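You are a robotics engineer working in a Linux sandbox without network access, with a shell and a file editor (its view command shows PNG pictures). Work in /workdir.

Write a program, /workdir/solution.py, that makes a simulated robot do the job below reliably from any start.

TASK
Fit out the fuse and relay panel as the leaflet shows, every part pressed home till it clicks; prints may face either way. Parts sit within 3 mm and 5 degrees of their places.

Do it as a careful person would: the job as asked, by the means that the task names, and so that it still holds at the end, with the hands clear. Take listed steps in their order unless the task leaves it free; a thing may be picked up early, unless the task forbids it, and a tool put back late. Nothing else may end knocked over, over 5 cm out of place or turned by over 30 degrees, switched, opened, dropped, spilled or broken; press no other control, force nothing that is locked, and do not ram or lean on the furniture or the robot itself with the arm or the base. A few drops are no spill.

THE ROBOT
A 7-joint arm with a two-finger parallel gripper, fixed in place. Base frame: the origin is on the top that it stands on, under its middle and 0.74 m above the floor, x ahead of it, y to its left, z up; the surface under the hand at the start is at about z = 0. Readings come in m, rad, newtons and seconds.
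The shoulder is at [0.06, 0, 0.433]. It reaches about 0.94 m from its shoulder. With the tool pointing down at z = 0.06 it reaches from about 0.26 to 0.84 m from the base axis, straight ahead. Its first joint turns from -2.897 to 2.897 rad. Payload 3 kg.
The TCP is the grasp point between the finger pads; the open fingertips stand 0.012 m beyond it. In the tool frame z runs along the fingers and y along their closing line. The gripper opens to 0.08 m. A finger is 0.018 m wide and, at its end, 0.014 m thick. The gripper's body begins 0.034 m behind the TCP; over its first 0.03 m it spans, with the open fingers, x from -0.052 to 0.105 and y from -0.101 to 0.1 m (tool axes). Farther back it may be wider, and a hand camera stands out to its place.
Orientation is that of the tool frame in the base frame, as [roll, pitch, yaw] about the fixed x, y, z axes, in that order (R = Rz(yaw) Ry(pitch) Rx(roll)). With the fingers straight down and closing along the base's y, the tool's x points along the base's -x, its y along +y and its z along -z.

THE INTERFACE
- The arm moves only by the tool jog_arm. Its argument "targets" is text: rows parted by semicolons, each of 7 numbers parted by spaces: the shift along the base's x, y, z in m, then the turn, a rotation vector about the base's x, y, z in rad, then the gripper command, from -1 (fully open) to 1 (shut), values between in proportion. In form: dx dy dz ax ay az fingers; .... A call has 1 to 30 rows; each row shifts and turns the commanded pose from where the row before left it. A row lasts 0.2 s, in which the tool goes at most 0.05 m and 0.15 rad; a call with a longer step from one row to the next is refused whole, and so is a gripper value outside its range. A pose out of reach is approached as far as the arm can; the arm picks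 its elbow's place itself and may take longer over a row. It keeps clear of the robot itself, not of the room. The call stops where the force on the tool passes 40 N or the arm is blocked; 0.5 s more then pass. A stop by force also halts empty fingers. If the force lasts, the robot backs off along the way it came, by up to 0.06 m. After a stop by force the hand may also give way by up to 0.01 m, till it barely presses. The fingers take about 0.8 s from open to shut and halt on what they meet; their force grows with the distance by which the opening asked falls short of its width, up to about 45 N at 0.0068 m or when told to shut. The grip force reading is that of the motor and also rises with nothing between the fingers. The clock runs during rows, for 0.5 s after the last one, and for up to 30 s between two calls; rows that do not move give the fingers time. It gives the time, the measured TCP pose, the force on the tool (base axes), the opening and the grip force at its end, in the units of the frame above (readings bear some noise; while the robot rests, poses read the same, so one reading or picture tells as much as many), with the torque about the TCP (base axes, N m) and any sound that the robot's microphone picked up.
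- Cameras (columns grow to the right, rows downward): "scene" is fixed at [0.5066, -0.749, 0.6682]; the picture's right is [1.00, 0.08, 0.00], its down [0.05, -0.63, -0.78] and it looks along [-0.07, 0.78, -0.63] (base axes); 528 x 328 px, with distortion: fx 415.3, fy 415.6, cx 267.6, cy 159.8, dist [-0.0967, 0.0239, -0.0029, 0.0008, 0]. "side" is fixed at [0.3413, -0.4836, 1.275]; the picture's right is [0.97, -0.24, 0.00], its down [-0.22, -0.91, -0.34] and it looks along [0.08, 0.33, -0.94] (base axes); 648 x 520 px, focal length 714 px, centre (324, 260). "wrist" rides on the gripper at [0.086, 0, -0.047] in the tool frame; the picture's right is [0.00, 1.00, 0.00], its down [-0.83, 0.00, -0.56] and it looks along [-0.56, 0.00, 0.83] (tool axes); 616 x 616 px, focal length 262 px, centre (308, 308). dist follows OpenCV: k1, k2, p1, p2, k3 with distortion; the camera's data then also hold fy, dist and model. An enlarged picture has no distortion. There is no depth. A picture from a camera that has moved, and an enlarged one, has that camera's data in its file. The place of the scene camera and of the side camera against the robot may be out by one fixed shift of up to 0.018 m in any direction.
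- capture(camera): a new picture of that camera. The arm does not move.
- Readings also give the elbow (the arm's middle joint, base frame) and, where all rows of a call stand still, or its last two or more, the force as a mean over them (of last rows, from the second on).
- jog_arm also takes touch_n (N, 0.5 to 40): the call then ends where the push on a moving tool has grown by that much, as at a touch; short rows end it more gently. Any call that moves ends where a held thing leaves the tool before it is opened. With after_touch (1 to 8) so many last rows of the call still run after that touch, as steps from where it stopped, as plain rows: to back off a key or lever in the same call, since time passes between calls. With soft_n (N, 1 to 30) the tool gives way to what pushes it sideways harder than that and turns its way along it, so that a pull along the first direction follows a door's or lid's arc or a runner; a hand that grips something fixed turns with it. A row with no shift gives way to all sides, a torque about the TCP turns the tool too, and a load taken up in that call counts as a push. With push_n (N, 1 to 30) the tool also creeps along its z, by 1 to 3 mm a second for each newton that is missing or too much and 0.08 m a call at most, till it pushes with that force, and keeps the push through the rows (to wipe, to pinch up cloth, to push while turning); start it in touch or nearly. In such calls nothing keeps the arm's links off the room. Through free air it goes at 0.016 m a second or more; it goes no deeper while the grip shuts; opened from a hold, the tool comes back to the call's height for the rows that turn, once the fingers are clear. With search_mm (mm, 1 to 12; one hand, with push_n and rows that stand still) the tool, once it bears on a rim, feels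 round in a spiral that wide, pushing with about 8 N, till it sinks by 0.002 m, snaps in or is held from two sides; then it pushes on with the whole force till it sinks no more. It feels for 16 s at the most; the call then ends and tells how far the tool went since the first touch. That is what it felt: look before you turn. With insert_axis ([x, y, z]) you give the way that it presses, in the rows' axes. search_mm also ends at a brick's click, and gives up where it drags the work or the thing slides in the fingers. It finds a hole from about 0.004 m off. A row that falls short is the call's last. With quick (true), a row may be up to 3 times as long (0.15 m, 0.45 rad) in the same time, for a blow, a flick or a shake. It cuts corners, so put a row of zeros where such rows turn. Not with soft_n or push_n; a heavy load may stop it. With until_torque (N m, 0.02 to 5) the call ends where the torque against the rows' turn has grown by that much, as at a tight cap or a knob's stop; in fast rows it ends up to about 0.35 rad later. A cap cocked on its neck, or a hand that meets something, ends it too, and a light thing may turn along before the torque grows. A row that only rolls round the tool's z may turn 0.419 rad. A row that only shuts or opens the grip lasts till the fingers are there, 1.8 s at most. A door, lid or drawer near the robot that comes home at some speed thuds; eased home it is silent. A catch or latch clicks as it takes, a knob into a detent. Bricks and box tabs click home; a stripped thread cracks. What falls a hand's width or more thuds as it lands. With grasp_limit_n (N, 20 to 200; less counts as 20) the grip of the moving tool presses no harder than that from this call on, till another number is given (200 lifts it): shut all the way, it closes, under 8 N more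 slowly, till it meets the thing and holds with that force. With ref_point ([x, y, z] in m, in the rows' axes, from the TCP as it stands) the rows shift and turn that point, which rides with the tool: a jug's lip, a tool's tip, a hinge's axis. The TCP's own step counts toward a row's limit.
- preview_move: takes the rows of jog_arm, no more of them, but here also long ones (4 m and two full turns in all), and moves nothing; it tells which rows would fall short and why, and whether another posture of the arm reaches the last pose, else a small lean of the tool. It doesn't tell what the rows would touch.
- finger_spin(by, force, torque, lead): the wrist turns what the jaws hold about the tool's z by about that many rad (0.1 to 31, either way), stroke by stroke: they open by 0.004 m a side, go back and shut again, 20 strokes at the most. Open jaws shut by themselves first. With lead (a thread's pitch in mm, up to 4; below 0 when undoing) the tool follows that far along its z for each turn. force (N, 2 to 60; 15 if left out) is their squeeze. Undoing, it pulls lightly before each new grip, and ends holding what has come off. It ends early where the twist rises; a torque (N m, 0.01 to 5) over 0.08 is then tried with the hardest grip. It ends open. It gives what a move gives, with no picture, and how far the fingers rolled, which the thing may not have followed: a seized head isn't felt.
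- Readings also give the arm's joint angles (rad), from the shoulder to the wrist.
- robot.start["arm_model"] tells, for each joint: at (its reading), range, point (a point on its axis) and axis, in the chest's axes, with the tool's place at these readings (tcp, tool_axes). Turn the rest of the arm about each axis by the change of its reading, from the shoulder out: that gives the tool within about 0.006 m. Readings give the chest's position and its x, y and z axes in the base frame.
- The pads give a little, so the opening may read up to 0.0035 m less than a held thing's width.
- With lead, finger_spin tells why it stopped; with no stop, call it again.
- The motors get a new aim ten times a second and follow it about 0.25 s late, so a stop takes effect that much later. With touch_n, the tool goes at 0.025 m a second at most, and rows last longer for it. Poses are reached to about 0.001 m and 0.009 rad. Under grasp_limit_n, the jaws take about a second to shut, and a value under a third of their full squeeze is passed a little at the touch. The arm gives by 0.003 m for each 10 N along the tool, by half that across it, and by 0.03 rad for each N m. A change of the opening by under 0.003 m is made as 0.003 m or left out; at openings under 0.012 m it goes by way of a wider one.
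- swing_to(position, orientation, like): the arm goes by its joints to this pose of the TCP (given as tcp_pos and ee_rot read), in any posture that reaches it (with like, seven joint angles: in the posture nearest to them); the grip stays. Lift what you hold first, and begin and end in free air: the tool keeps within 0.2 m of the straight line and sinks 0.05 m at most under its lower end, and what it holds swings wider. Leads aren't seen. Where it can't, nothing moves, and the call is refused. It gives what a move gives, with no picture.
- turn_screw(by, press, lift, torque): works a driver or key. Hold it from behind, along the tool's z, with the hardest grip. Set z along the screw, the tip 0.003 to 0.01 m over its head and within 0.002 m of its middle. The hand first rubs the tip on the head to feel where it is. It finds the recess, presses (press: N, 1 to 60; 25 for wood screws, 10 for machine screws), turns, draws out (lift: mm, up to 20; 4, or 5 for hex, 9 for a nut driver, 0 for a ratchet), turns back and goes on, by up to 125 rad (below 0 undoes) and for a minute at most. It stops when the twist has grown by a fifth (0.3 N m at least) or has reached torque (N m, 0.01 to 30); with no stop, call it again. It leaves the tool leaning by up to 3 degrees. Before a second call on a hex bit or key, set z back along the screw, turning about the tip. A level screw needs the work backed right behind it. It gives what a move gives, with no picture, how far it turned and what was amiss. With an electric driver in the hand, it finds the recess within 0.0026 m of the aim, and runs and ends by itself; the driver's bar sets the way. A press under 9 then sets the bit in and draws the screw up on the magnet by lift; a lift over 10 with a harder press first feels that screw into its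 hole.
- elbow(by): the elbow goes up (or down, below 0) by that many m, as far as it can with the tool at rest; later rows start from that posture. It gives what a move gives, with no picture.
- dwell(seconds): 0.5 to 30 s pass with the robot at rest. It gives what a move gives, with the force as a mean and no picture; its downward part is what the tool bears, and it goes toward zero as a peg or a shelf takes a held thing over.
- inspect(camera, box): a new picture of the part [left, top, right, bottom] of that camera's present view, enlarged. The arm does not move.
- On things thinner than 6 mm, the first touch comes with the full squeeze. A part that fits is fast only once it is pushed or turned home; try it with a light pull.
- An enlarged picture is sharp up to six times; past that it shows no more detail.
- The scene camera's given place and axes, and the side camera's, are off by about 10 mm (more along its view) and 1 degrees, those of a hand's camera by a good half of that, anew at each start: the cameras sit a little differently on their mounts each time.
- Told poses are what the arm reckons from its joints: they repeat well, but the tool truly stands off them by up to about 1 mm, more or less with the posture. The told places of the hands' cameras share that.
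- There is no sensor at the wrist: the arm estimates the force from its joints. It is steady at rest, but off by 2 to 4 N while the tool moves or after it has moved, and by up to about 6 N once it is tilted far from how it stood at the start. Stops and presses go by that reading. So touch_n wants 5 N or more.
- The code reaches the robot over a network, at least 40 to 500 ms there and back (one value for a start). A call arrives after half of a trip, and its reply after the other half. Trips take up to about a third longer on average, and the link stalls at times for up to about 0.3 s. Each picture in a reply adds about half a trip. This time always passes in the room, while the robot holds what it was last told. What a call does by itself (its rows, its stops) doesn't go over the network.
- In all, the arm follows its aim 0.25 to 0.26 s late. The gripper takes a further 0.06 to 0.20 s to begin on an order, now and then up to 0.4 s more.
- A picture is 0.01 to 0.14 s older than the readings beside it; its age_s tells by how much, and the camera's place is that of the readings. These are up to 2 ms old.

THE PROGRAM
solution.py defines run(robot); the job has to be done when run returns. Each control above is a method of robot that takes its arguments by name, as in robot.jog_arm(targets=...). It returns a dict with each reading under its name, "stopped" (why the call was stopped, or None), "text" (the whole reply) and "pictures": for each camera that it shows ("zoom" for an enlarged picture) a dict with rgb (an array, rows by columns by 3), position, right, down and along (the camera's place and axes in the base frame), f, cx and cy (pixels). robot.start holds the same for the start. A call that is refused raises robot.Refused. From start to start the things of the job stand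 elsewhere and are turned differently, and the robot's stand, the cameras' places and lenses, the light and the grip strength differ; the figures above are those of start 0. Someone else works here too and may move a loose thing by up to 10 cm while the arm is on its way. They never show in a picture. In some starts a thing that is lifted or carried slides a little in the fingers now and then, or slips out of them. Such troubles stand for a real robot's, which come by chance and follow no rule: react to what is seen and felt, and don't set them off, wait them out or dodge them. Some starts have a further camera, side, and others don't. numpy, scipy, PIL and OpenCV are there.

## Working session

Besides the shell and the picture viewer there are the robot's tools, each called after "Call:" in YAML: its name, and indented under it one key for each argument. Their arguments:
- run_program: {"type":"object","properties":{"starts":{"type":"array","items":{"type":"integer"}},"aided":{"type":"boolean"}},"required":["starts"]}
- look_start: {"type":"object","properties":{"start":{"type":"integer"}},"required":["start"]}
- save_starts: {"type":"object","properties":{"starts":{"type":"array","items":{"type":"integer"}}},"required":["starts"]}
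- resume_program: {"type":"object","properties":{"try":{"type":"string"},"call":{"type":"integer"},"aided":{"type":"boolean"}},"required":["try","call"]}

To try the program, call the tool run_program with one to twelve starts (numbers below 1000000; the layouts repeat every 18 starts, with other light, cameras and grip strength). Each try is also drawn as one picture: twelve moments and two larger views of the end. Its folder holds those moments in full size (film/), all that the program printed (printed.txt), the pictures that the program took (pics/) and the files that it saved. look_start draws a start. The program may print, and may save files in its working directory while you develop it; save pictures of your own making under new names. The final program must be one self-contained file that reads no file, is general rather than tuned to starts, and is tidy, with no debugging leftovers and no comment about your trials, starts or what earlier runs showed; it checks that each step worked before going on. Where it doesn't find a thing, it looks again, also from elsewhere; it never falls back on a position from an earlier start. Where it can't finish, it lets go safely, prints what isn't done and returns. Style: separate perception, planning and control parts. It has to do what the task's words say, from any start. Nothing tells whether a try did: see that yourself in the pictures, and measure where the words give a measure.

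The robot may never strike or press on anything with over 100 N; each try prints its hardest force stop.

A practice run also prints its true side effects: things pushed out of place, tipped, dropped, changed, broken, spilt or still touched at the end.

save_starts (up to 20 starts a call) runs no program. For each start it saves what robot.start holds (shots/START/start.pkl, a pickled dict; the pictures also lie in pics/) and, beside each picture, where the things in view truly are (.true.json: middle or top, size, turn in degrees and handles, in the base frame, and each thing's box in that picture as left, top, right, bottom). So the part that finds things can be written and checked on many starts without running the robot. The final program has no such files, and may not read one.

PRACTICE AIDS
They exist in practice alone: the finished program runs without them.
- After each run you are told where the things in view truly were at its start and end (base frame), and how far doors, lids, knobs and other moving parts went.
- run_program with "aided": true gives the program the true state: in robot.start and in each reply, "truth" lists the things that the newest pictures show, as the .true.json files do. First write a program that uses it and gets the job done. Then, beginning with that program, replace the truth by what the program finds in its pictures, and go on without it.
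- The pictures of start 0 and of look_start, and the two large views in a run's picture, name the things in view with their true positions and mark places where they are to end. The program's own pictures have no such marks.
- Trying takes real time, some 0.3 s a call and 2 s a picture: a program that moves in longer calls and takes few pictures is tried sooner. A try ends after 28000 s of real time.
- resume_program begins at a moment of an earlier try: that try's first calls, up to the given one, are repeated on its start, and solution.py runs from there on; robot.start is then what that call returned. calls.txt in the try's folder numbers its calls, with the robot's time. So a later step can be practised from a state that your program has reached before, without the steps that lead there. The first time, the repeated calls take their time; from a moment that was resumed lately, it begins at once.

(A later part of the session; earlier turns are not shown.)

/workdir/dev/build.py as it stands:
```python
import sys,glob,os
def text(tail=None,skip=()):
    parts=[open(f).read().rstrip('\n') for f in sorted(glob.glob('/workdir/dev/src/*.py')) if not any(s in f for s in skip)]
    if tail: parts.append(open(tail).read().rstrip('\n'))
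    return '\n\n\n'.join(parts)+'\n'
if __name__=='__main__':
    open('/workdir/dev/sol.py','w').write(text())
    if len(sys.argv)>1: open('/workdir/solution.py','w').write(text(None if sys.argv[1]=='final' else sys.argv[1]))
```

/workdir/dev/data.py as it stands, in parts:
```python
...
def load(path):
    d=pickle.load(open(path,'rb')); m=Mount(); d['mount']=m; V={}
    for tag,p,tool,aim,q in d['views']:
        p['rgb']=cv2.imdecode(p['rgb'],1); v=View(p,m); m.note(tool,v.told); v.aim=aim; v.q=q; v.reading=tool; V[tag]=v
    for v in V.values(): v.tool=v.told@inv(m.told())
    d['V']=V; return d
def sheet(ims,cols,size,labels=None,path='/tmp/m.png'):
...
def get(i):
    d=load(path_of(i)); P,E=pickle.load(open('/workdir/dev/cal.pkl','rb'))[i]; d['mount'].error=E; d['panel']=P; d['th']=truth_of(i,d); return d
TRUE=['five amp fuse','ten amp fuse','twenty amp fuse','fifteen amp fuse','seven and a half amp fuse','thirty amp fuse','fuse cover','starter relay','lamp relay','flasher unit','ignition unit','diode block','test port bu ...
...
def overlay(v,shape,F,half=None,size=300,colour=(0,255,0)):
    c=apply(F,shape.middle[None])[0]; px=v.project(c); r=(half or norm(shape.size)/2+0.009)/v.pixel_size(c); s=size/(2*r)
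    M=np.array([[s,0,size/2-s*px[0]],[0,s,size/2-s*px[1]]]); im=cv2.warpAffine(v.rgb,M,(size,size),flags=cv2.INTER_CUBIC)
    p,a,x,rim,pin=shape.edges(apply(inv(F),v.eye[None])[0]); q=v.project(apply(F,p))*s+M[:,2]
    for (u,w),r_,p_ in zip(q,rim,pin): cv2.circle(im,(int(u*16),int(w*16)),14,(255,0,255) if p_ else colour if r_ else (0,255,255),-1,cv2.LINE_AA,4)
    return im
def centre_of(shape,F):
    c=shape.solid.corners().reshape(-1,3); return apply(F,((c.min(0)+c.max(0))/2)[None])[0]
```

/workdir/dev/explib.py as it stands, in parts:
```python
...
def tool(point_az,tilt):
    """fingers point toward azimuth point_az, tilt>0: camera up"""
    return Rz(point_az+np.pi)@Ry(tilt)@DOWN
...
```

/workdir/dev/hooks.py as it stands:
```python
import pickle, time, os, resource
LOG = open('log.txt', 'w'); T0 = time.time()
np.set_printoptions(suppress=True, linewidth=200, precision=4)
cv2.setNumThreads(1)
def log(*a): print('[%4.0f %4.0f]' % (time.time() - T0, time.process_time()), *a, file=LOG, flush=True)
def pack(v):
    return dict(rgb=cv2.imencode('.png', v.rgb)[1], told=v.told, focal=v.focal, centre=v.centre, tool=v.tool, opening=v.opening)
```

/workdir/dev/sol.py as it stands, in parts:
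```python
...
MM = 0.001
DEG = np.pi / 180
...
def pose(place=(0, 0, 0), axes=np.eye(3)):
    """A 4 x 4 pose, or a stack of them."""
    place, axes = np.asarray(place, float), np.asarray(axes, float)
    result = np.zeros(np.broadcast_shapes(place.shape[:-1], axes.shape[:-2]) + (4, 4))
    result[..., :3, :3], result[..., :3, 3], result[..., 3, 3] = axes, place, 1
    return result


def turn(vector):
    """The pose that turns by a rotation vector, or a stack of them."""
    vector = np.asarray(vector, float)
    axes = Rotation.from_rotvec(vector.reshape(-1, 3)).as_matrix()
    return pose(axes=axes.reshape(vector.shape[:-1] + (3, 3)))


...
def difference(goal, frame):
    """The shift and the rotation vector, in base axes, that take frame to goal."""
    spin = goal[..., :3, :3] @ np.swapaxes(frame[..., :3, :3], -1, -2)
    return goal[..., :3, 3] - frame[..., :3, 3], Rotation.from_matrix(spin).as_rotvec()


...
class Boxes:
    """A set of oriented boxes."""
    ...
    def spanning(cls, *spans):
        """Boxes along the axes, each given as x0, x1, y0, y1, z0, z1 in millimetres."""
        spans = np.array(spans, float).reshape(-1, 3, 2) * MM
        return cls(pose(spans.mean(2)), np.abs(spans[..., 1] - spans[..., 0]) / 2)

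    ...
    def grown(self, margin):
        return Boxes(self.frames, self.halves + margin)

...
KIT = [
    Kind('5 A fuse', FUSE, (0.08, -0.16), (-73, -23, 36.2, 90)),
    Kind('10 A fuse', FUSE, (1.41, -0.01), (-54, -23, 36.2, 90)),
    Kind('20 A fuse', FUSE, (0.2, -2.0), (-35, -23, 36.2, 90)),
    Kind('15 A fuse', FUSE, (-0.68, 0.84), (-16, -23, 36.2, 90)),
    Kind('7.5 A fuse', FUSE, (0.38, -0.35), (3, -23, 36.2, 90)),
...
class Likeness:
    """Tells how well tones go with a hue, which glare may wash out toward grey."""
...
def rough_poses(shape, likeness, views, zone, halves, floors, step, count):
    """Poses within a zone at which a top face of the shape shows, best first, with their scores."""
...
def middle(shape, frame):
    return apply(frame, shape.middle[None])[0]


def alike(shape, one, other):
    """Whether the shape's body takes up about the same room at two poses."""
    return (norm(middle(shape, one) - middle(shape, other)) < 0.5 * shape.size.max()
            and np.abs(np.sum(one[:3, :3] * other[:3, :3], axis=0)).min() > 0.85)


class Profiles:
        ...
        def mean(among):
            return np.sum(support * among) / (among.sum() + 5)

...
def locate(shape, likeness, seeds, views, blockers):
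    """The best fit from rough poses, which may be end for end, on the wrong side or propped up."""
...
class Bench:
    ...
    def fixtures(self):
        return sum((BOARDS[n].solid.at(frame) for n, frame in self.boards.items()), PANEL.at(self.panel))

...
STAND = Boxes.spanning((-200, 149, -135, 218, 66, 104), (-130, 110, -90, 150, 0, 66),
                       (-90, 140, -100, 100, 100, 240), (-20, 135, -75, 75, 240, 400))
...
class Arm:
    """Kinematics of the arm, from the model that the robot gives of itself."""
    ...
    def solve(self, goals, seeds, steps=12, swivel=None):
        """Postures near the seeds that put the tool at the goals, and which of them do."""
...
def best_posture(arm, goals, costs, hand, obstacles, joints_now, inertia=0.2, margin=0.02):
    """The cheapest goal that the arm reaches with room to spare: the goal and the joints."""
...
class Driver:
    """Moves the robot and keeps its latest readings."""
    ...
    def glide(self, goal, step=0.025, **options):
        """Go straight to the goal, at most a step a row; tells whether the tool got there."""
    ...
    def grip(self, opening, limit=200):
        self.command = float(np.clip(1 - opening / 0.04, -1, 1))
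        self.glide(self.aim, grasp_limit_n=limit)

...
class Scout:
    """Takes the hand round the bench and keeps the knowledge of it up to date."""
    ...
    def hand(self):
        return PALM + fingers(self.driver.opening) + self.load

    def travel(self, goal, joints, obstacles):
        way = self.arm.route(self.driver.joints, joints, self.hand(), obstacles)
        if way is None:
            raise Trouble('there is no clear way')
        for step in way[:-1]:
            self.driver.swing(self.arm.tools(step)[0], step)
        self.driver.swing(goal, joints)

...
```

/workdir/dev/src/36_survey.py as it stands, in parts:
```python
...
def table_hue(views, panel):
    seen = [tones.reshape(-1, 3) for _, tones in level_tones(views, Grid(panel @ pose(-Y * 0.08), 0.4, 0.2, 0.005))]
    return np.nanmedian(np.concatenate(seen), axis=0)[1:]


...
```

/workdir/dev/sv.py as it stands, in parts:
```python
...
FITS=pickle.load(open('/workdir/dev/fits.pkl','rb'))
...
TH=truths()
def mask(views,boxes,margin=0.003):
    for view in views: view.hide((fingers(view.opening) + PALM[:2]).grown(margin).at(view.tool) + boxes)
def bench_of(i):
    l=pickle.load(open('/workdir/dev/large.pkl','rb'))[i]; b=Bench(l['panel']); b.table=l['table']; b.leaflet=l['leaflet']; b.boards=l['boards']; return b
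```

View /tmp/a.png

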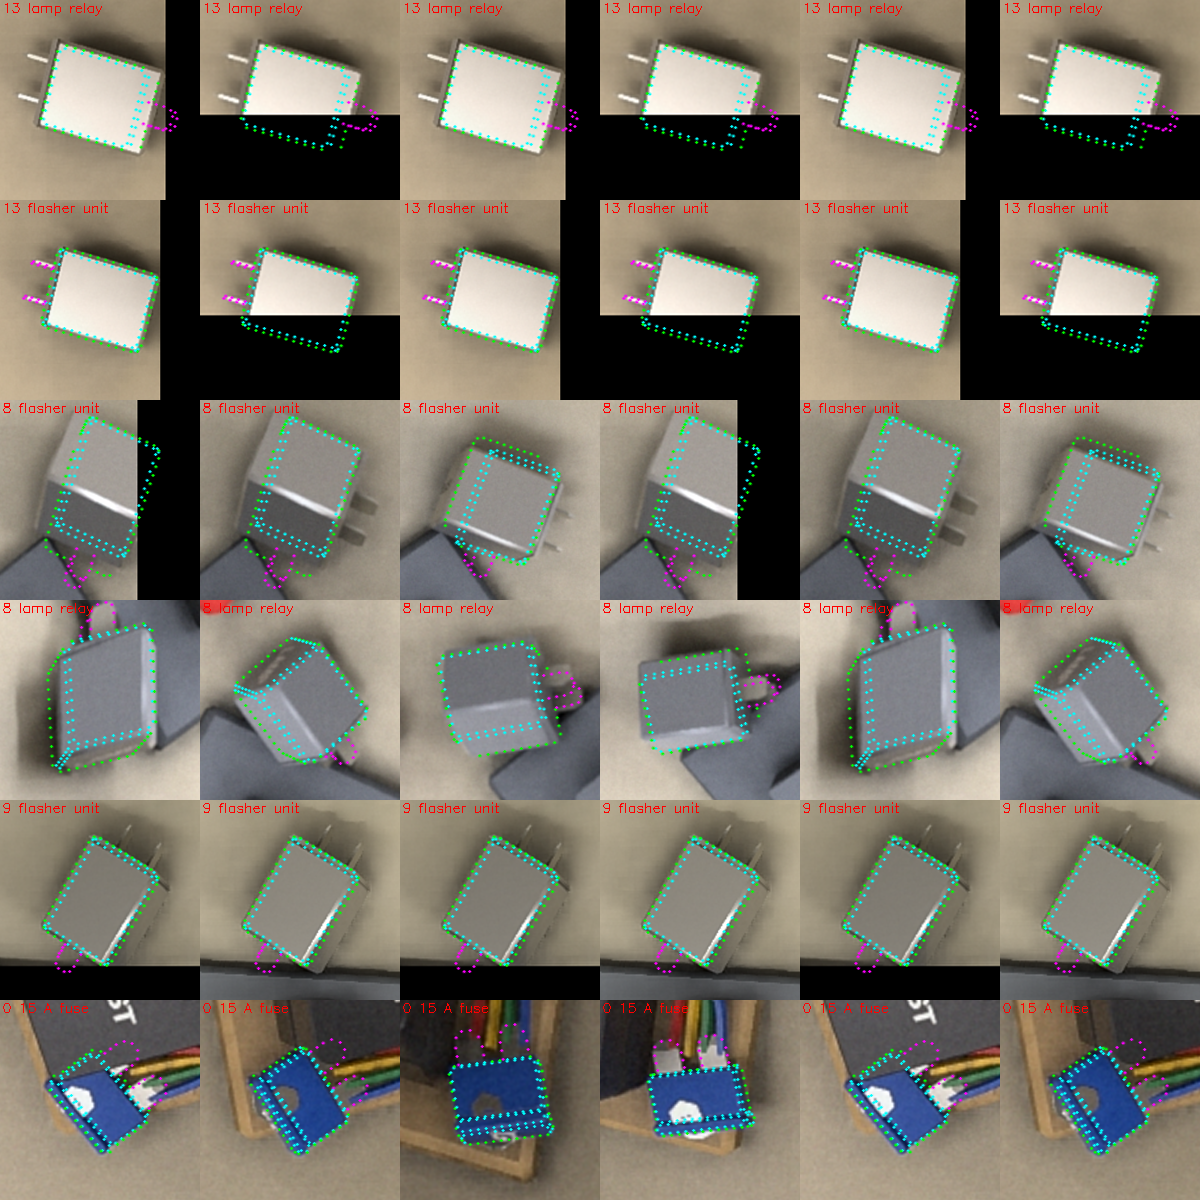

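```bash
cd /workdir; cat dev/hooks.py > dev/exp_tip.py; cat >> dev/exp_tip.py <<'EOF'
def tool_at(p, lean_heading, tilt):
    R = turn(Z*lean_heading) @ turn(Y*tilt) @ pose(axes=np.array([[-1,0,0],[0,1,0],[0,0,-1.]]))
    return pose(p) @ R
def run(robot):
    d = Driver(robot); arm = Arm(robot.start); s = Scout(d, arm)
    d.grip(0.025)
    obs = STAND + Boxes.spanning((-2000,2000,-2000,2000,-100,0))
    for head, tilts in ((np.pi, (0, 12, 25, 38, 50, -12, -25, 0)), (np.pi*0.6, (0, 25, 50)), (-np.pi*0.7, (0, 25, 50))):
        for tilt in tilts:
            T = tool_at([0.43,-0.33,0.045], head, tilt*DEG)
            c = best_posture(arm, T[None], np.zeros(1), s.hand(), obs, d.joints, margin=0.005)
            if c is None: log('no posture', head, tilt); continue
            up = pose(Z*0.1)@T
            q,_ = arm.solve(up[None], c[1][None])
            try: s.travel(up, q[0], obs+Boxes.spanning((250,900,-220,900,0,60)))
            except Trouble as e: log(e); continue
            d.glide(pose(-Z*0.022)@T)
            f0 = d.force.copy()
            d.glide(pose(-Z*0.04)@T, step=0.001, touch_n=6)
            z1, f1 = d.tool[2,3], d.force.copy()
            txt = d.reply['text']
            shift, spin = difference(d.tool, T)
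            log('head %.0f tilt %d z %.2f box %.2f'%(head/DEG, tilt, z1*1000, 9*abs(np.sin(tilt*DEG))+12*np.cos(tilt*DEG)), 'f', f0, f1, 'spin', spin/DEG, 'cam-side up' if T[2,0]>0 else '', d.reply['stopped'])
            d.glide(up)
    log(txt)
EOF
python3 dev/build.py dev/exp_tip.py
```

```text
(no output)
```

Call:
run_program:
  starts: [0,18]
  aided: true

```text
start 0: the program ran to its end; ended at 155 s after 67 calls; force stops 0; side effects: none; picture: runs/017_start0/film.png
truly, at the start (base frame, m): five amp fuse middle [0.329, 0.08, 0.01], turned -148.0 degrees; ten amp fuse middle [0.342, -0.192, 0.002], turned -68.0 degrees; twenty amp fuse middle [0.421, -0.141, 0.002], turned -166.0 degrees; fifteen amp fuse middle [0.556, -0.157, 0.01], turned 66.0 degrees; seven and a half amp fuse middle [0.325, -0.041, 0.002], turned 162.0 degrees; thirty amp fuse middle [0.346, 0.025, 0.01], turned 56.0 degrees; starter relay middle [0.469, -0.155, 0.01], turned 57.0 degrees; lamp relay middle [0.694, -0.126, 0.01], turned -146.0 degrees; flasher unit middle [0.574, 0.013, 0.013], turned 63.0 degrees; ignition unit middle [0.719, -0.157, 0.015], turned 36.0 degrees; diode block middle [0.779, -0.089, 0.007], turned -49.0 degrees; test port bung middle [0.554, -0.268, 0.009], turned 1.0 degrees; fuse cover middle [0.406, 0.129, 0.018], turned 121.0 degrees; leaflet middle [0.654, 0.191, 0.133], turned -52.0 degrees; fuse parts board middle [0.354, 0.116, 0.009], turned -56.0 degrees; freeze spray can middle [0.396, 0.537, 0.103], turned -37.0 degrees
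truly, at the end (base frame, m): five amp fuse middle [0.329, 0.08, 0.01], turned -148.0 degrees; ten amp fuse middle [0.342, -0.192, 0.002], turned -68.0 degrees; twenty amp fuse middle [0.421, -0.141, 0.002], turned -166.0 degrees; fifteen amp fuse middle [0.556, -0.157, 0.01], turned 66.0 degrees; seven and a half amp fuse middle [0.325, -0.041, 0.002], turned 162.0 degrees; thirty amp fuse middle [0.346, 0.025, 0.01], turned 56.0 degrees; starter relay middle [0.469, -0.155, 0.01], turned 57.0 degrees; lamp relay middle [0.694, -0.126, 0.01], turned -146.0 degrees; flasher unit middle [0.574, 0.013, 0.013], turned 63.0 degrees; ignition unit middle [0.719, -0.157, 0.015], turned 36.0 degrees; diode block middle [0.779, -0.089, 0.007], turned -49.0 degrees; test port bung middle [0.554, -0.268, 0.009], turned 1.0 degrees; fuse cover middle [0.406, 0.129, 0.018], turned 121.0 degrees; relay parts board middle [0.671, -0.238, 0.01], turned -42.0 degrees

start 18: the program ran to its end; ended at 135 s after 65 calls; force stops 0; side effects: none; picture: runs/017_start18/film.png
truly, at the start (base frame, m): five amp fuse middle [0.329, 0.08, 0.01], turned -148.0 degrees; ten amp fuse middle [0.342, -0.192, 0.002], turned -68.0 degrees; twenty amp fuse middle [0.421, -0.141, 0.002], turned -166.0 degrees; fifteen amp fuse middle [0.556, -0.157, 0.01], turned 66.0 degrees; seven and a half amp fuse middle [0.325, -0.041, 0.002], turned 162.0 degrees; thirty amp fuse middle [0.346, 0.025, 0.01], turned 56.0 degrees; starter relay middle [0.469, -0.155, 0.01], turned 57.0 degrees; lamp relay middle [0.694, -0.126, 0.01], turned -146.0 degrees; flasher unit middle [0.574, 0.013, 0.013], turned 63.0 degrees; ignition unit middle [0.719, -0.157, 0.015], turned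 36.0 degrees; diode block middle [0.779, -0.089, 0.007], turned -49.0 degrees; test port bung middle [0.554, -0.268, 0.009], turned 1.0 degrees; fuse cover middle [0.406, 0.129, 0.018], turned 121.0 degrees; relay parts board middle [0.671, -0.238, 0.01], turned -42.0 degrees
truly, at the end (base frame, m): five amp fuse middle [0.329, 0.08, 0.01], turned -148.0 degrees; ten amp fuse middle [0.342, -0.192, 0.002], turned -68.0 degrees; twenty amp fuse middle [0.421, -0.141, 0.002], turned -166.0 degrees; fifteen amp fuse middle [0.556, -0.157, 0.01], turned 66.0 degrees; seven and a half amp fuse middle [0.325, -0.041, 0.002], turned 162.0 degrees; thirty amp fuse middle [0.346, 0.025, 0.01], turned 56.0 degrees; starter relay middle [0.469, -0.155, 0.01], turned 57.0 degrees; lamp relay middle [0.694, -0.126, 0.01], turned -146.0 degrees; flasher unit middle [0.574, 0.013, 0.013], turned 63.0 degrees; ignition unit middle [0.719, -0.157, 0.015], turned 36.0 degrees; diode block middle [0.779, -0.089, 0.007], turned -49.0 degrees; test port bung middle [0.554, -0.268, 0.009], turned 1.0 degrees; fuse cover middle [0.406, 0.129, 0.018], turned 121.0 degrees; relay parts board middle [0.671, -0.238, 0.01], turned -42.0 degrees
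```

```bash
cd /workdir; cat runs/017_start0/log.txt; head -14 runs/017_start18/log.txt
```

```text
[  11    1] head 180 tilt 0 z 12.50 box 12.00 f [-0.1 -2.4 -0.5] [ 0.1 -3.   1.3] spin [ 0.0913 -0.0001 -0.1719]  stopped in row 13: the force on the tool changed by as much as was asked; the commanded pose now lies on the row's line, as far along as the tool got
[  21    1] head 180 tilt 12 z 14.00 box 13.61 f [-1.5 -2.4  0. ] [-0.4 -1.4  1. ] spin [0.0228 0.0253 0.3486] cam-side up stopped in row 12: the force on the tool changed by as much as was asked; the commanded pose now lies on the row's line, as far along as the tool got
[  30    1] head 180 tilt 25 z 14.90 box 14.68 f [-0.8 -3.  -0.3] [ 0.  -4.4 -0.3] spin [-0.0212  0.019   0.1047] cam-side up stopped in row 11: the force on the tool changed by as much as was asked; the commanded pose now lies on the row's line, as far along as the tool got
[  39    1] head 180 tilt 38 z 15.40 box 15.00 f [ 0.3 -3.2  2. ] [-0.5 -3.7  2.2] spin [-0.0721  0.07    0.2303] cam-side up stopped in row 11: the force on the tool changed by as much as was asked; the commanded pose now lies on the row's line, as far along as the tool got
[  48    1] head 180 tilt 50 z 15.00 box 14.61 f [ 0.6 -3.6  0.5] [ 0.5 -3.6  2.3] spin [-0.0148 -0.1338  0.0967] cam-side up stopped in row 11: the force on the tool changed by as much as was asked; the commanded pose now lies on the row's line, as far along as the tool got
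[  60    1] head 180 tilt -12 z 14.00 box 13.61 f [ 0.4 -2.4  0.4] [ 0.9 -1.3  2.7] spin [ 0.2014 -0.1398 -0.0426]  stopped in row 11: the force on the tool changed by as much as was asked; the commanded pose now lies on the row's line, as far along as the tool got
[  69    1] head 180 tilt -25 z 15.00 box 14.68 f [ 1.4 -0.3  0.8] [-0.5 -2.1  1.1] spin [-0.0827 -0.0189 -0.1333]  stopped in row 11: the force on the tool changed by as much as was asked; the commanded pose now lies on the row's line, as far along as the tool got
[  79    1] head 180 tilt 0 z 12.20 box 12.00 f [-0.7 -3.1  0.7] [ 2.  -0.3  2.6] spin [ 0.0913 -0.      0.    ]  stopped in row 14: the force on the tool changed by as much as was asked; the commanded pose now lies on the row's line, as far along as the tool got
[  97    1] head 108 tilt 0 z 12.30 box 12.00 f [ 1.  -1.9  0.5] [ 0.5 -1.3  0.3] spin [ 0.0808  0.1222 -0.0207]  stopped in row 13: the force on the tool changed by as much as was asked; the commanded pose now lies on the row's line, as far along as the tool got
[ 105    1] head 108 tilt 25 z 14.80 box 14.68 f [ 0.7 -2.8  3. ] [-0.4 -1.1  1.4] spin [-0.1164  0.0492 -0.1167] cam-side up stopped in row 10: the force on the tool changed by as much as was asked; the commanded pose now lies on the row's line, as far along as the tool got
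[ 118    1] head 108 tilt 50 z 14.90 box 14.61 f [ 1.7 -2.4  0.1] [ 2.3 -2.8  2. ] spin [-0.0002 -0.0617 -0.0655] cam-side up stopped in row 11: the force on the tool changed by as much as was asked; the commanded pose now lies on the row's line, as far along as the tool got
[ 130    1] head -126 tilt 0 z 12.30 box 12.00 f [-0.5 -1.9  1.3] [ 1.1 -3.8  3. ] spin [ 0.0792 -0.086   0.3164]  stopped in row 13: the force on the tool changed by as much as was asked; the commanded pose now lies on the row's line, as far along as the tool got
[ 138    1] head -126 tilt 25 z 15.00 box 14.68 f [ 1.  -3.  -1.2] [-0.9 -3.3  0.7] spin [-0.1104 -0.022  -0.1232] cam-side up stopped in row 11: the force on the tool changed by as much as was asked; the commanded pose now lies on the row's line, as far along as the tool got
[ 147    1] head -126 tilt 50 z 14.70 box 14.61 f [ 0.2 -4.1  0.5] [-0.1 -3.5  1.4] spin [ 0.0964  0.0024 -0.0147] cam-side up stopped in row 12: the force on the tool changed by as much as was asked; the commanded pose now lies on the row's line, as far along as the tool got
[ 149    1] t: 152.9
tcp_pos: [0.4299, -0.3309, 0.0147]
ee_rot: [-3.14, -0.874, 0.941]
ft_force: [-0.1, -3.5, 1.4]
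ft_torque: [0.06, 0.13, 0.19]
grip_width: 0.025
finger_force: 0.1
joint angles: [-1.213, 0.951, 0.258, 1.95, 0.824, 0.843, 0.438]
elbow: [0.1861, -0.277, 0.5519]
joints allow a turn about the tool's z of: [1.745, -5.061]
chest position: [-0.0, -0.0, 0.4333]
chest axes: [[1.0, 0.0, 0.0], [0.0, 1.0, 0.0], [0.0, 0.0, 1.0]]
stopped in row 12: the force on the tool changed by as much as was asked; the commanded pose now lies on the row's line, as far along as the tool got
[  13    1] head 180 tilt 0 z 12.20 box 12.00 f [0.4 0.3 1.2] [ 1.  -0.8  2.3] spin [-0.0913 -0.0001  0.1146]  stopped in row 14: the force on the tool changed by as much as was asked; the commanded pose now lies on the row's line, as far along as the tool got
[  22    1] head 180 tilt 12 z 13.60 box 13.61 f [-1.1  0.6  0.7] [-2.2  0.4  1.3] spin [-0.0897  0.1969  0.2104] cam-side up stopped in row 13: the force on the tool changed by as much as was asked; the commanded pose now lies on the row's line, as far along as the tool got
[  32    1] head 180 tilt 25 z 14.60 box 14.68 f [-1.7  0.6 -0.2] [-2.5 -0.5  1.5] spin [-0.0827  0.019  -0.0386] cam-side up stopped in row 12: the force on the tool changed by as much as was asked; the commanded pose now lies on the row's line, as far along as the tool got
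[  40    1] head 180 tilt 38 z 14.90 box 15.00 f [-4.5  1.4  0. ] [-3.4  0.8 -0.2] spin [0.072  0.1275 0.0561] cam-side up stopped in row 12: the force on the tool changed by as much as was asked; the commanded pose now lies on the row's line, as far along as the tool got
[  48    1] head 180 tilt 50 z 14.30 box 14.61 f [-4.8 -0.3 -0.4] [-6.5  0.4  0.5] spin [-0.0588  0.0953  0.0447] cam-side up stopped in row 12: the force on the tool changed by as much as was asked; the commanded pose now lies on the row's line, as far along as the tool got
[  59    1] head 180 tilt -12 z 13.60 box 13.61 f [-0.1  1.6  1.6] [0.8 0.2 1.4] spin [ 0.0229  0.0321 -0.1195]  stopped in row 12: the force on the tool changed by as much as was asked; the commanded pose now lies on the row's line, as far along as the tool got
[  67    1] head 180 tilt -25 z 14.90 box 14.68 f [0.8 1.  2.1] [2.  0.5 2.6] spin [ 0.0309 -0.0763  0.1003]  stopped in row 11: the force on the tool changed by as much as was asked; the commanded pose now lies on the row's line, as far along as the tool got
[  77    1] head 180 tilt 0 z 12.20 box 12.00 f [0.  0.1 0.9] [-1.3 -1.   0.3] spin [-0.0337  0.1147 -0.2291]  stopped in row 14: the force on the tool changed by as much as was asked; the commanded pose now lies on the row's line, as far along as the tool got
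[  87    1] head 108 tilt 0 z 12.40 box 12.00 f [-0.2  0.1  1.5] [-0.8  0.8  1.7] spin [ 0.0284 -0.0867  0.2084]  stopped in row 14: the force on the tool changed by as much as was asked; the commanded pose now lies on the row's line, as far along as the tool got
[  95    1] head 108 tilt 25 z 15.00 box 14.68 f [-2.2  0.   0.4] [-1.9  0.3  2.1] spin [ 0.1722  0.088  -0.207 ] cam-side up stopped in row 11: the force on the tool changed by as much as was asked; the commanded pose now lies on the row's line, as far along as the tool got
[ 109    1] head 108 tilt 50 z 14.90 box 14.61 f [-4.2  0.   1.3] [-4.4  1.2  1.1] spin [0.0725 0.0854 0.0239] cam-side up stopped in row 11: the force on the tool changed by as much as was asked; the commanded pose now lies on the row's line, as far along as the tool got
[ 122    1] head -126 tilt 0 z 12.40 box 12.00 f [-1.1  0.6  1.3] [-1.  -0.7  2. ] spin [-0.0199 -0.0275  0.0872]  stopped in row 14: the force on the tool changed by as much as was asked; the commanded pose now lies on the row's line, as far along as the tool got
[ 130    1] head -126 tilt 25 z 14.90 box 14.68 f [-0.4  1.3 -0.2] [-1.9  0.   1.4] spin [-0.1263  0.0534  0.1875] cam-side up stopped in row 11: the force on the tool changed by as much as was asked; the commanded pose now lies on the row's line, as far along as the tool got
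[ 137    1] head -126 tilt 50 z 14.70 box 14.61 f [-2.7  1.  -0.5] [-3.3  1.8 -0.1] spin [-0.1085 -0.0848 -0.0704] cam-side up stopped in row 12: the force on the tool changed by as much as was asked; the commanded pose now lies on the row's line, as far along as the tool got
```

```bash
cd /workdir/dev; cat t_all.py | head -40; python3 - <<'EOF'
import sys; sys.path.insert(0,'/workdir/dev')
from sv import *
d=get(3); print(list(d['V'])[:30]); print(len(d['V']))
EOF
```

```text
from t_fit import *
import multiprocessing as mp
cv2.setNumThreads(1)
def one(i):
    rng=np.random.default_rng(i); d=get(i); V=d['V']; table=table_of(d); res={}
    for kind,n in zip(KIT,TRUE):
        views=[V[f'{n}/{k}'] for k in range(3) if f'{n}/{k}' in V]
        if not views or n not in d['th']: continue
        t=d['th'][n]
        try: G,sc,out=locate(kind,table,views,np.array(t['centre'])+rng.normal(0,0.003,3))
        except Trouble: continue
        res[i,kind.name]=dict(G=G,sc=sc,err=(centre_of(kind.shape,G)-t['centre'])/MM,tilt=np.degrees(np.arccos(G[2,2])),true=t,n=len(views),ims=[overlay(v,kind.shape,G,size=200) for v in views],alt=[(o[0],o[1]) for o in out])
    med=np.median([r['err'] for r in res.values()],0)
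    for r in res.values(): r['rel']=r['err']-med; r['med']=med
    return res
if __name__=='__main__':
    R={}
    with mp.Pool(2) as p:
        for r in p.map(one,range(18),1): R.update(r)
    pickle.dump(R,open('fits.pkl','wb')); ims=[];lab=[]
    print(len(R),'medians',[next(r['med'] for k,r in R.items() if k[0]==i).round(1).tolist() for i in range(18)])
    for k,r in R.items():
        if norm(r['rel'])>2 or abs(r['tilt']-r['true']['tilt'])>4:
            print(k,r['n'],r['rel'].round(1),round(r['tilt'],1),r['true']['tilt'],np.round(r['sc'],2))
            ims+=r['ims']+[np.zeros((200,200,3))]*(3-r['n']); lab+=[str(k)]*3
    if ims: sheet(ims[:72],9,200,lab)
['wide0', 'mid0', 'wide1', 'mid1', 'wide2', 'mid2', 'wall', 'cal0', 'cal1', 'cal2', 'cal3', 'cal4', 'cal5', 'five amp fuse/0', 'fifteen amp fuse/0', 'lamp relay/0', 'ten amp fuse/0', 'seven and a half amp fuse/0', 'thirty amp fuse/0', 'test port bung/0', 'diode block/0', 'twenty amp fuse/0', 'starter relay/0', 'flasher unit/0', 'ignition unit/0', 'ignition unit/1', 'flasher unit/1', 'starter relay/1', 'twenty amp fuse/1', 'diode block/1']
51
```

```bash
cd /workdir/dev; cat >> src/36_survey.py <<'EOF'


def pinpoint(kind, table, views, guess, floor, blockers):
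    """The best fit of a part in close pictures of the place where it is thought to lie."""
    shape, likeness = kind.shape, Likeness(kind.hue, table)
    step = np.clip(shape.size.max() / 25, 0.7 * MM, 2 * MM)
    rough = rough_poses(shape, likeness, views, pose(middle(shape, guess)), [0.012] * 2,
                        floor + np.array([0, 0.008]), step, 2)
    seeds = [guess] + [frame for _, frame in rough[:4] if not alike(shape, frame, guess)][:3]
    return locate(shape, likeness, seeds, views, blockers)
EOF
python3 build.py; cat > t_all.py <<'EOF'
from sv import *
import multiprocessing as mp
cv2.setNumThreads(1)
C={**pickle.load(open('/tmp/canda.pkl','rb')),**pickle.load(open('/tmp/candb.pkl','rb'))}
RIV={0:4,4:0,1:12,12:1,8:9,9:8,3:10,5:11,11:5,2:0,7:8,6:9,10:3}
def one(i):
    d=get(i); V=d['V']; table=table_hue([V[k] for k in V if k.startswith('mid')],d['panel']); res={}; b=bench_of(i)
    for j,(kind,n) in enumerate(zip(KIT,TRUE)):
        views=[V[f'{n}/{k}'] for k in range(3) if f'{n}/{k}' in V]
        for v in views: v.opening=0.08
        mask(views,Boxes())
        t=TH[i][n]; ok=[x for x in C[i,kind.name] if x[4]<0.012]; guess=ok[0][1] if ok else FITS[i,kind.name]['G']; t0=time.time()
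        blockers=(b.fixtures()+STAND).grown(-MM)
        sc,G=pinpoint(kind,table,views,guess,b.panel[2,3],blockers); dt=time.time()-t0
        o=KIT[RIV[j]]; g2=guess@pose(kind.shape.middle-o.shape.middle)
        sc2,G2=pinpoint(o,table,views,g2,b.panel[2,3],blockers)
        res[i,kind.name]=dict(G=G,sc=sc,riv=sc2,dt=dt,err=(centre_of(kind.shape,G)-t['centre'])/MM,tilt=np.degrees(np.arccos(G[2,2])),true=t,n=len(views),ims=[overlay(v,kind.shape,G,size=200) for v in views])
        for v in views: v.blurred={}
    med=np.median([r['err'] for r in res.values()],0)
    for r in res.values(): r['rel']=r['err']-med; r['med']=med
    return res
if __name__=='__main__':
    R={}
    with mp.Pool(2) as p:
        for r in p.map(one,range(18),1): R.update(r)
    ims=[];lab=[]
    for k,r in R.items():
        flip=r['G'][:3,2]@FITS[k]['G'][:3,2]<0.9
        if norm(r['rel'])>2 or abs(r['tilt']-r['true']['tilt'])>4 or flip:
            print(k,r['n'],r['rel'].round(1),round(r['tilt'],1),r['true']['tilt'],np.round(r['sc'],2),'flip'*int(flip))
            ims+=r['ims']+[np.zeros((200,200,3))]*(3-r['n']); lab+=[str(k)]*3
    if ims: sheet(ims[:72],9,200,lab)
    for j,kind in enumerate(KIT):
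        s=np.sort([R[i,kind.name]['sc'] for i in range(18)]); r=np.sort([R[i,kind.name]['riv'] for i in range(18)])
        print('%-15s'%kind.name,s[[0,1,9,-1]].round(2),'| as %-15s'%KIT[RIV[j]].name,r[[9,-2,-1]].round(2),'min ratio %.2f'%min(R[i,kind.name]['sc']/R[i,kind.name]['riv'] for i in range(18)),'%.1fs'%np.mean([R[i,kind.name]['dt'] for i in range(18)]))
    for r in R.values(): r.pop('ims')
    pickle.dump(R,open('fits2.pkl','wb'))
EOF
OMP_NUM_THREADS=1 timeout 570 python3 t_all.py
```

```text
(2, 'lamp relay') 3 [ 0.1 -0.  -2.2] 93.0 90 0.31 
(2, 'diode block') 3 [ 0.  -0.2  0.9] 96.0 90 0.36 
(2, 'test port bung') 3 [-1.  -1.3 -2.3] 90.1 90 0.43 
(8, 'fuse cover') 3 [-0.1  0.4 -2.9] 0.4 0 0.13 
(9, 'lamp relay') 3 [-0.4 -0.3 -1.3] 86.0 90 0.32 
(13, 'lamp relay') 3 [ 1.1 -0.5 -0. ] 94.4 90 0.27 
(13, 'flasher unit') 3 [ 0.8  0.  -2.2] 87.6 90 0.22 
(14, '20 A fuse') 3 [0.  0.  1.3] 91.4 87 0.58 
(14, 'ignition unit') 3 [-0.2 -0.1 -0.5] 94.3 90 0.59 
(14, 'diode block') 3 [-0.2 -0.1 -0.6] 94.4 90 0.53 
(15, 'fuse cover') 3 [ 0.4  0.  -1.1] 4.3 0 0.29 
5 A fuse        [0.46 0.47 0.58 0.87] | as 7.5 A fuse      [0.36 0.51 0.6 ] min ratio 1.45 0.5s
10 A fuse       [0.63 0.68 0.78 0.94] | as test port bung  [0.19 0.22 0.23] min ratio 3.61 0.5s
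20 A fuse       [0.53 0.58 0.69 0.8 ] | as 5 A fuse        [0.3  0.39 0.4 ] min ratio 1.35 0.5s
15 A fuse       [0.44 0.48 0.56 0.76] | as ignition unit   [0.09 0.12 0.15] min ratio 3.59 0.5s
7.5 A fuse      [0.55 0.57 0.68 0.79] | as 5 A fuse        [0.4  0.46 0.49] min ratio 1.37 0.5s
30 A fuse       [0.34 0.38 0.67 0.82] | as diode block     [0.17 0.31 0.34] min ratio 2.01 0.5s
fuse cover      [0.11 0.11 0.17 0.29] | as flasher unit    [0.08 0.1  0.11] min ratio 1.39 0.4s
starter relay   [0.31 0.35 0.42 0.52] | as lamp relay      [0.23 0.3  0.34] min ratio 1.38 0.6s
lamp relay      [0.27 0.29 0.35 0.67] | as flasher unit    [0.2  0.24 0.27] min ratio 1.44 0.6s
flasher unit    [0.19 0.2  0.24 0.37] | as lamp relay      [0.15 0.24 0.31] min ratio 0.92 0.6s
ignition unit   [0.37 0.38 0.52 0.66] | as 15 A fuse       [0.2  0.26 0.27] min ratio 1.83 0.7s
diode block     [0.35 0.36 0.51 0.61] | as 30 A fuse       [0.24 0.26 0.27] min ratio 1.47 0.5s
test port bung  [0.41 0.43 0.56 0.66] | as 10 A fuse       [0.26 0.3  0.31] min ratio 1.56 0.4s
```

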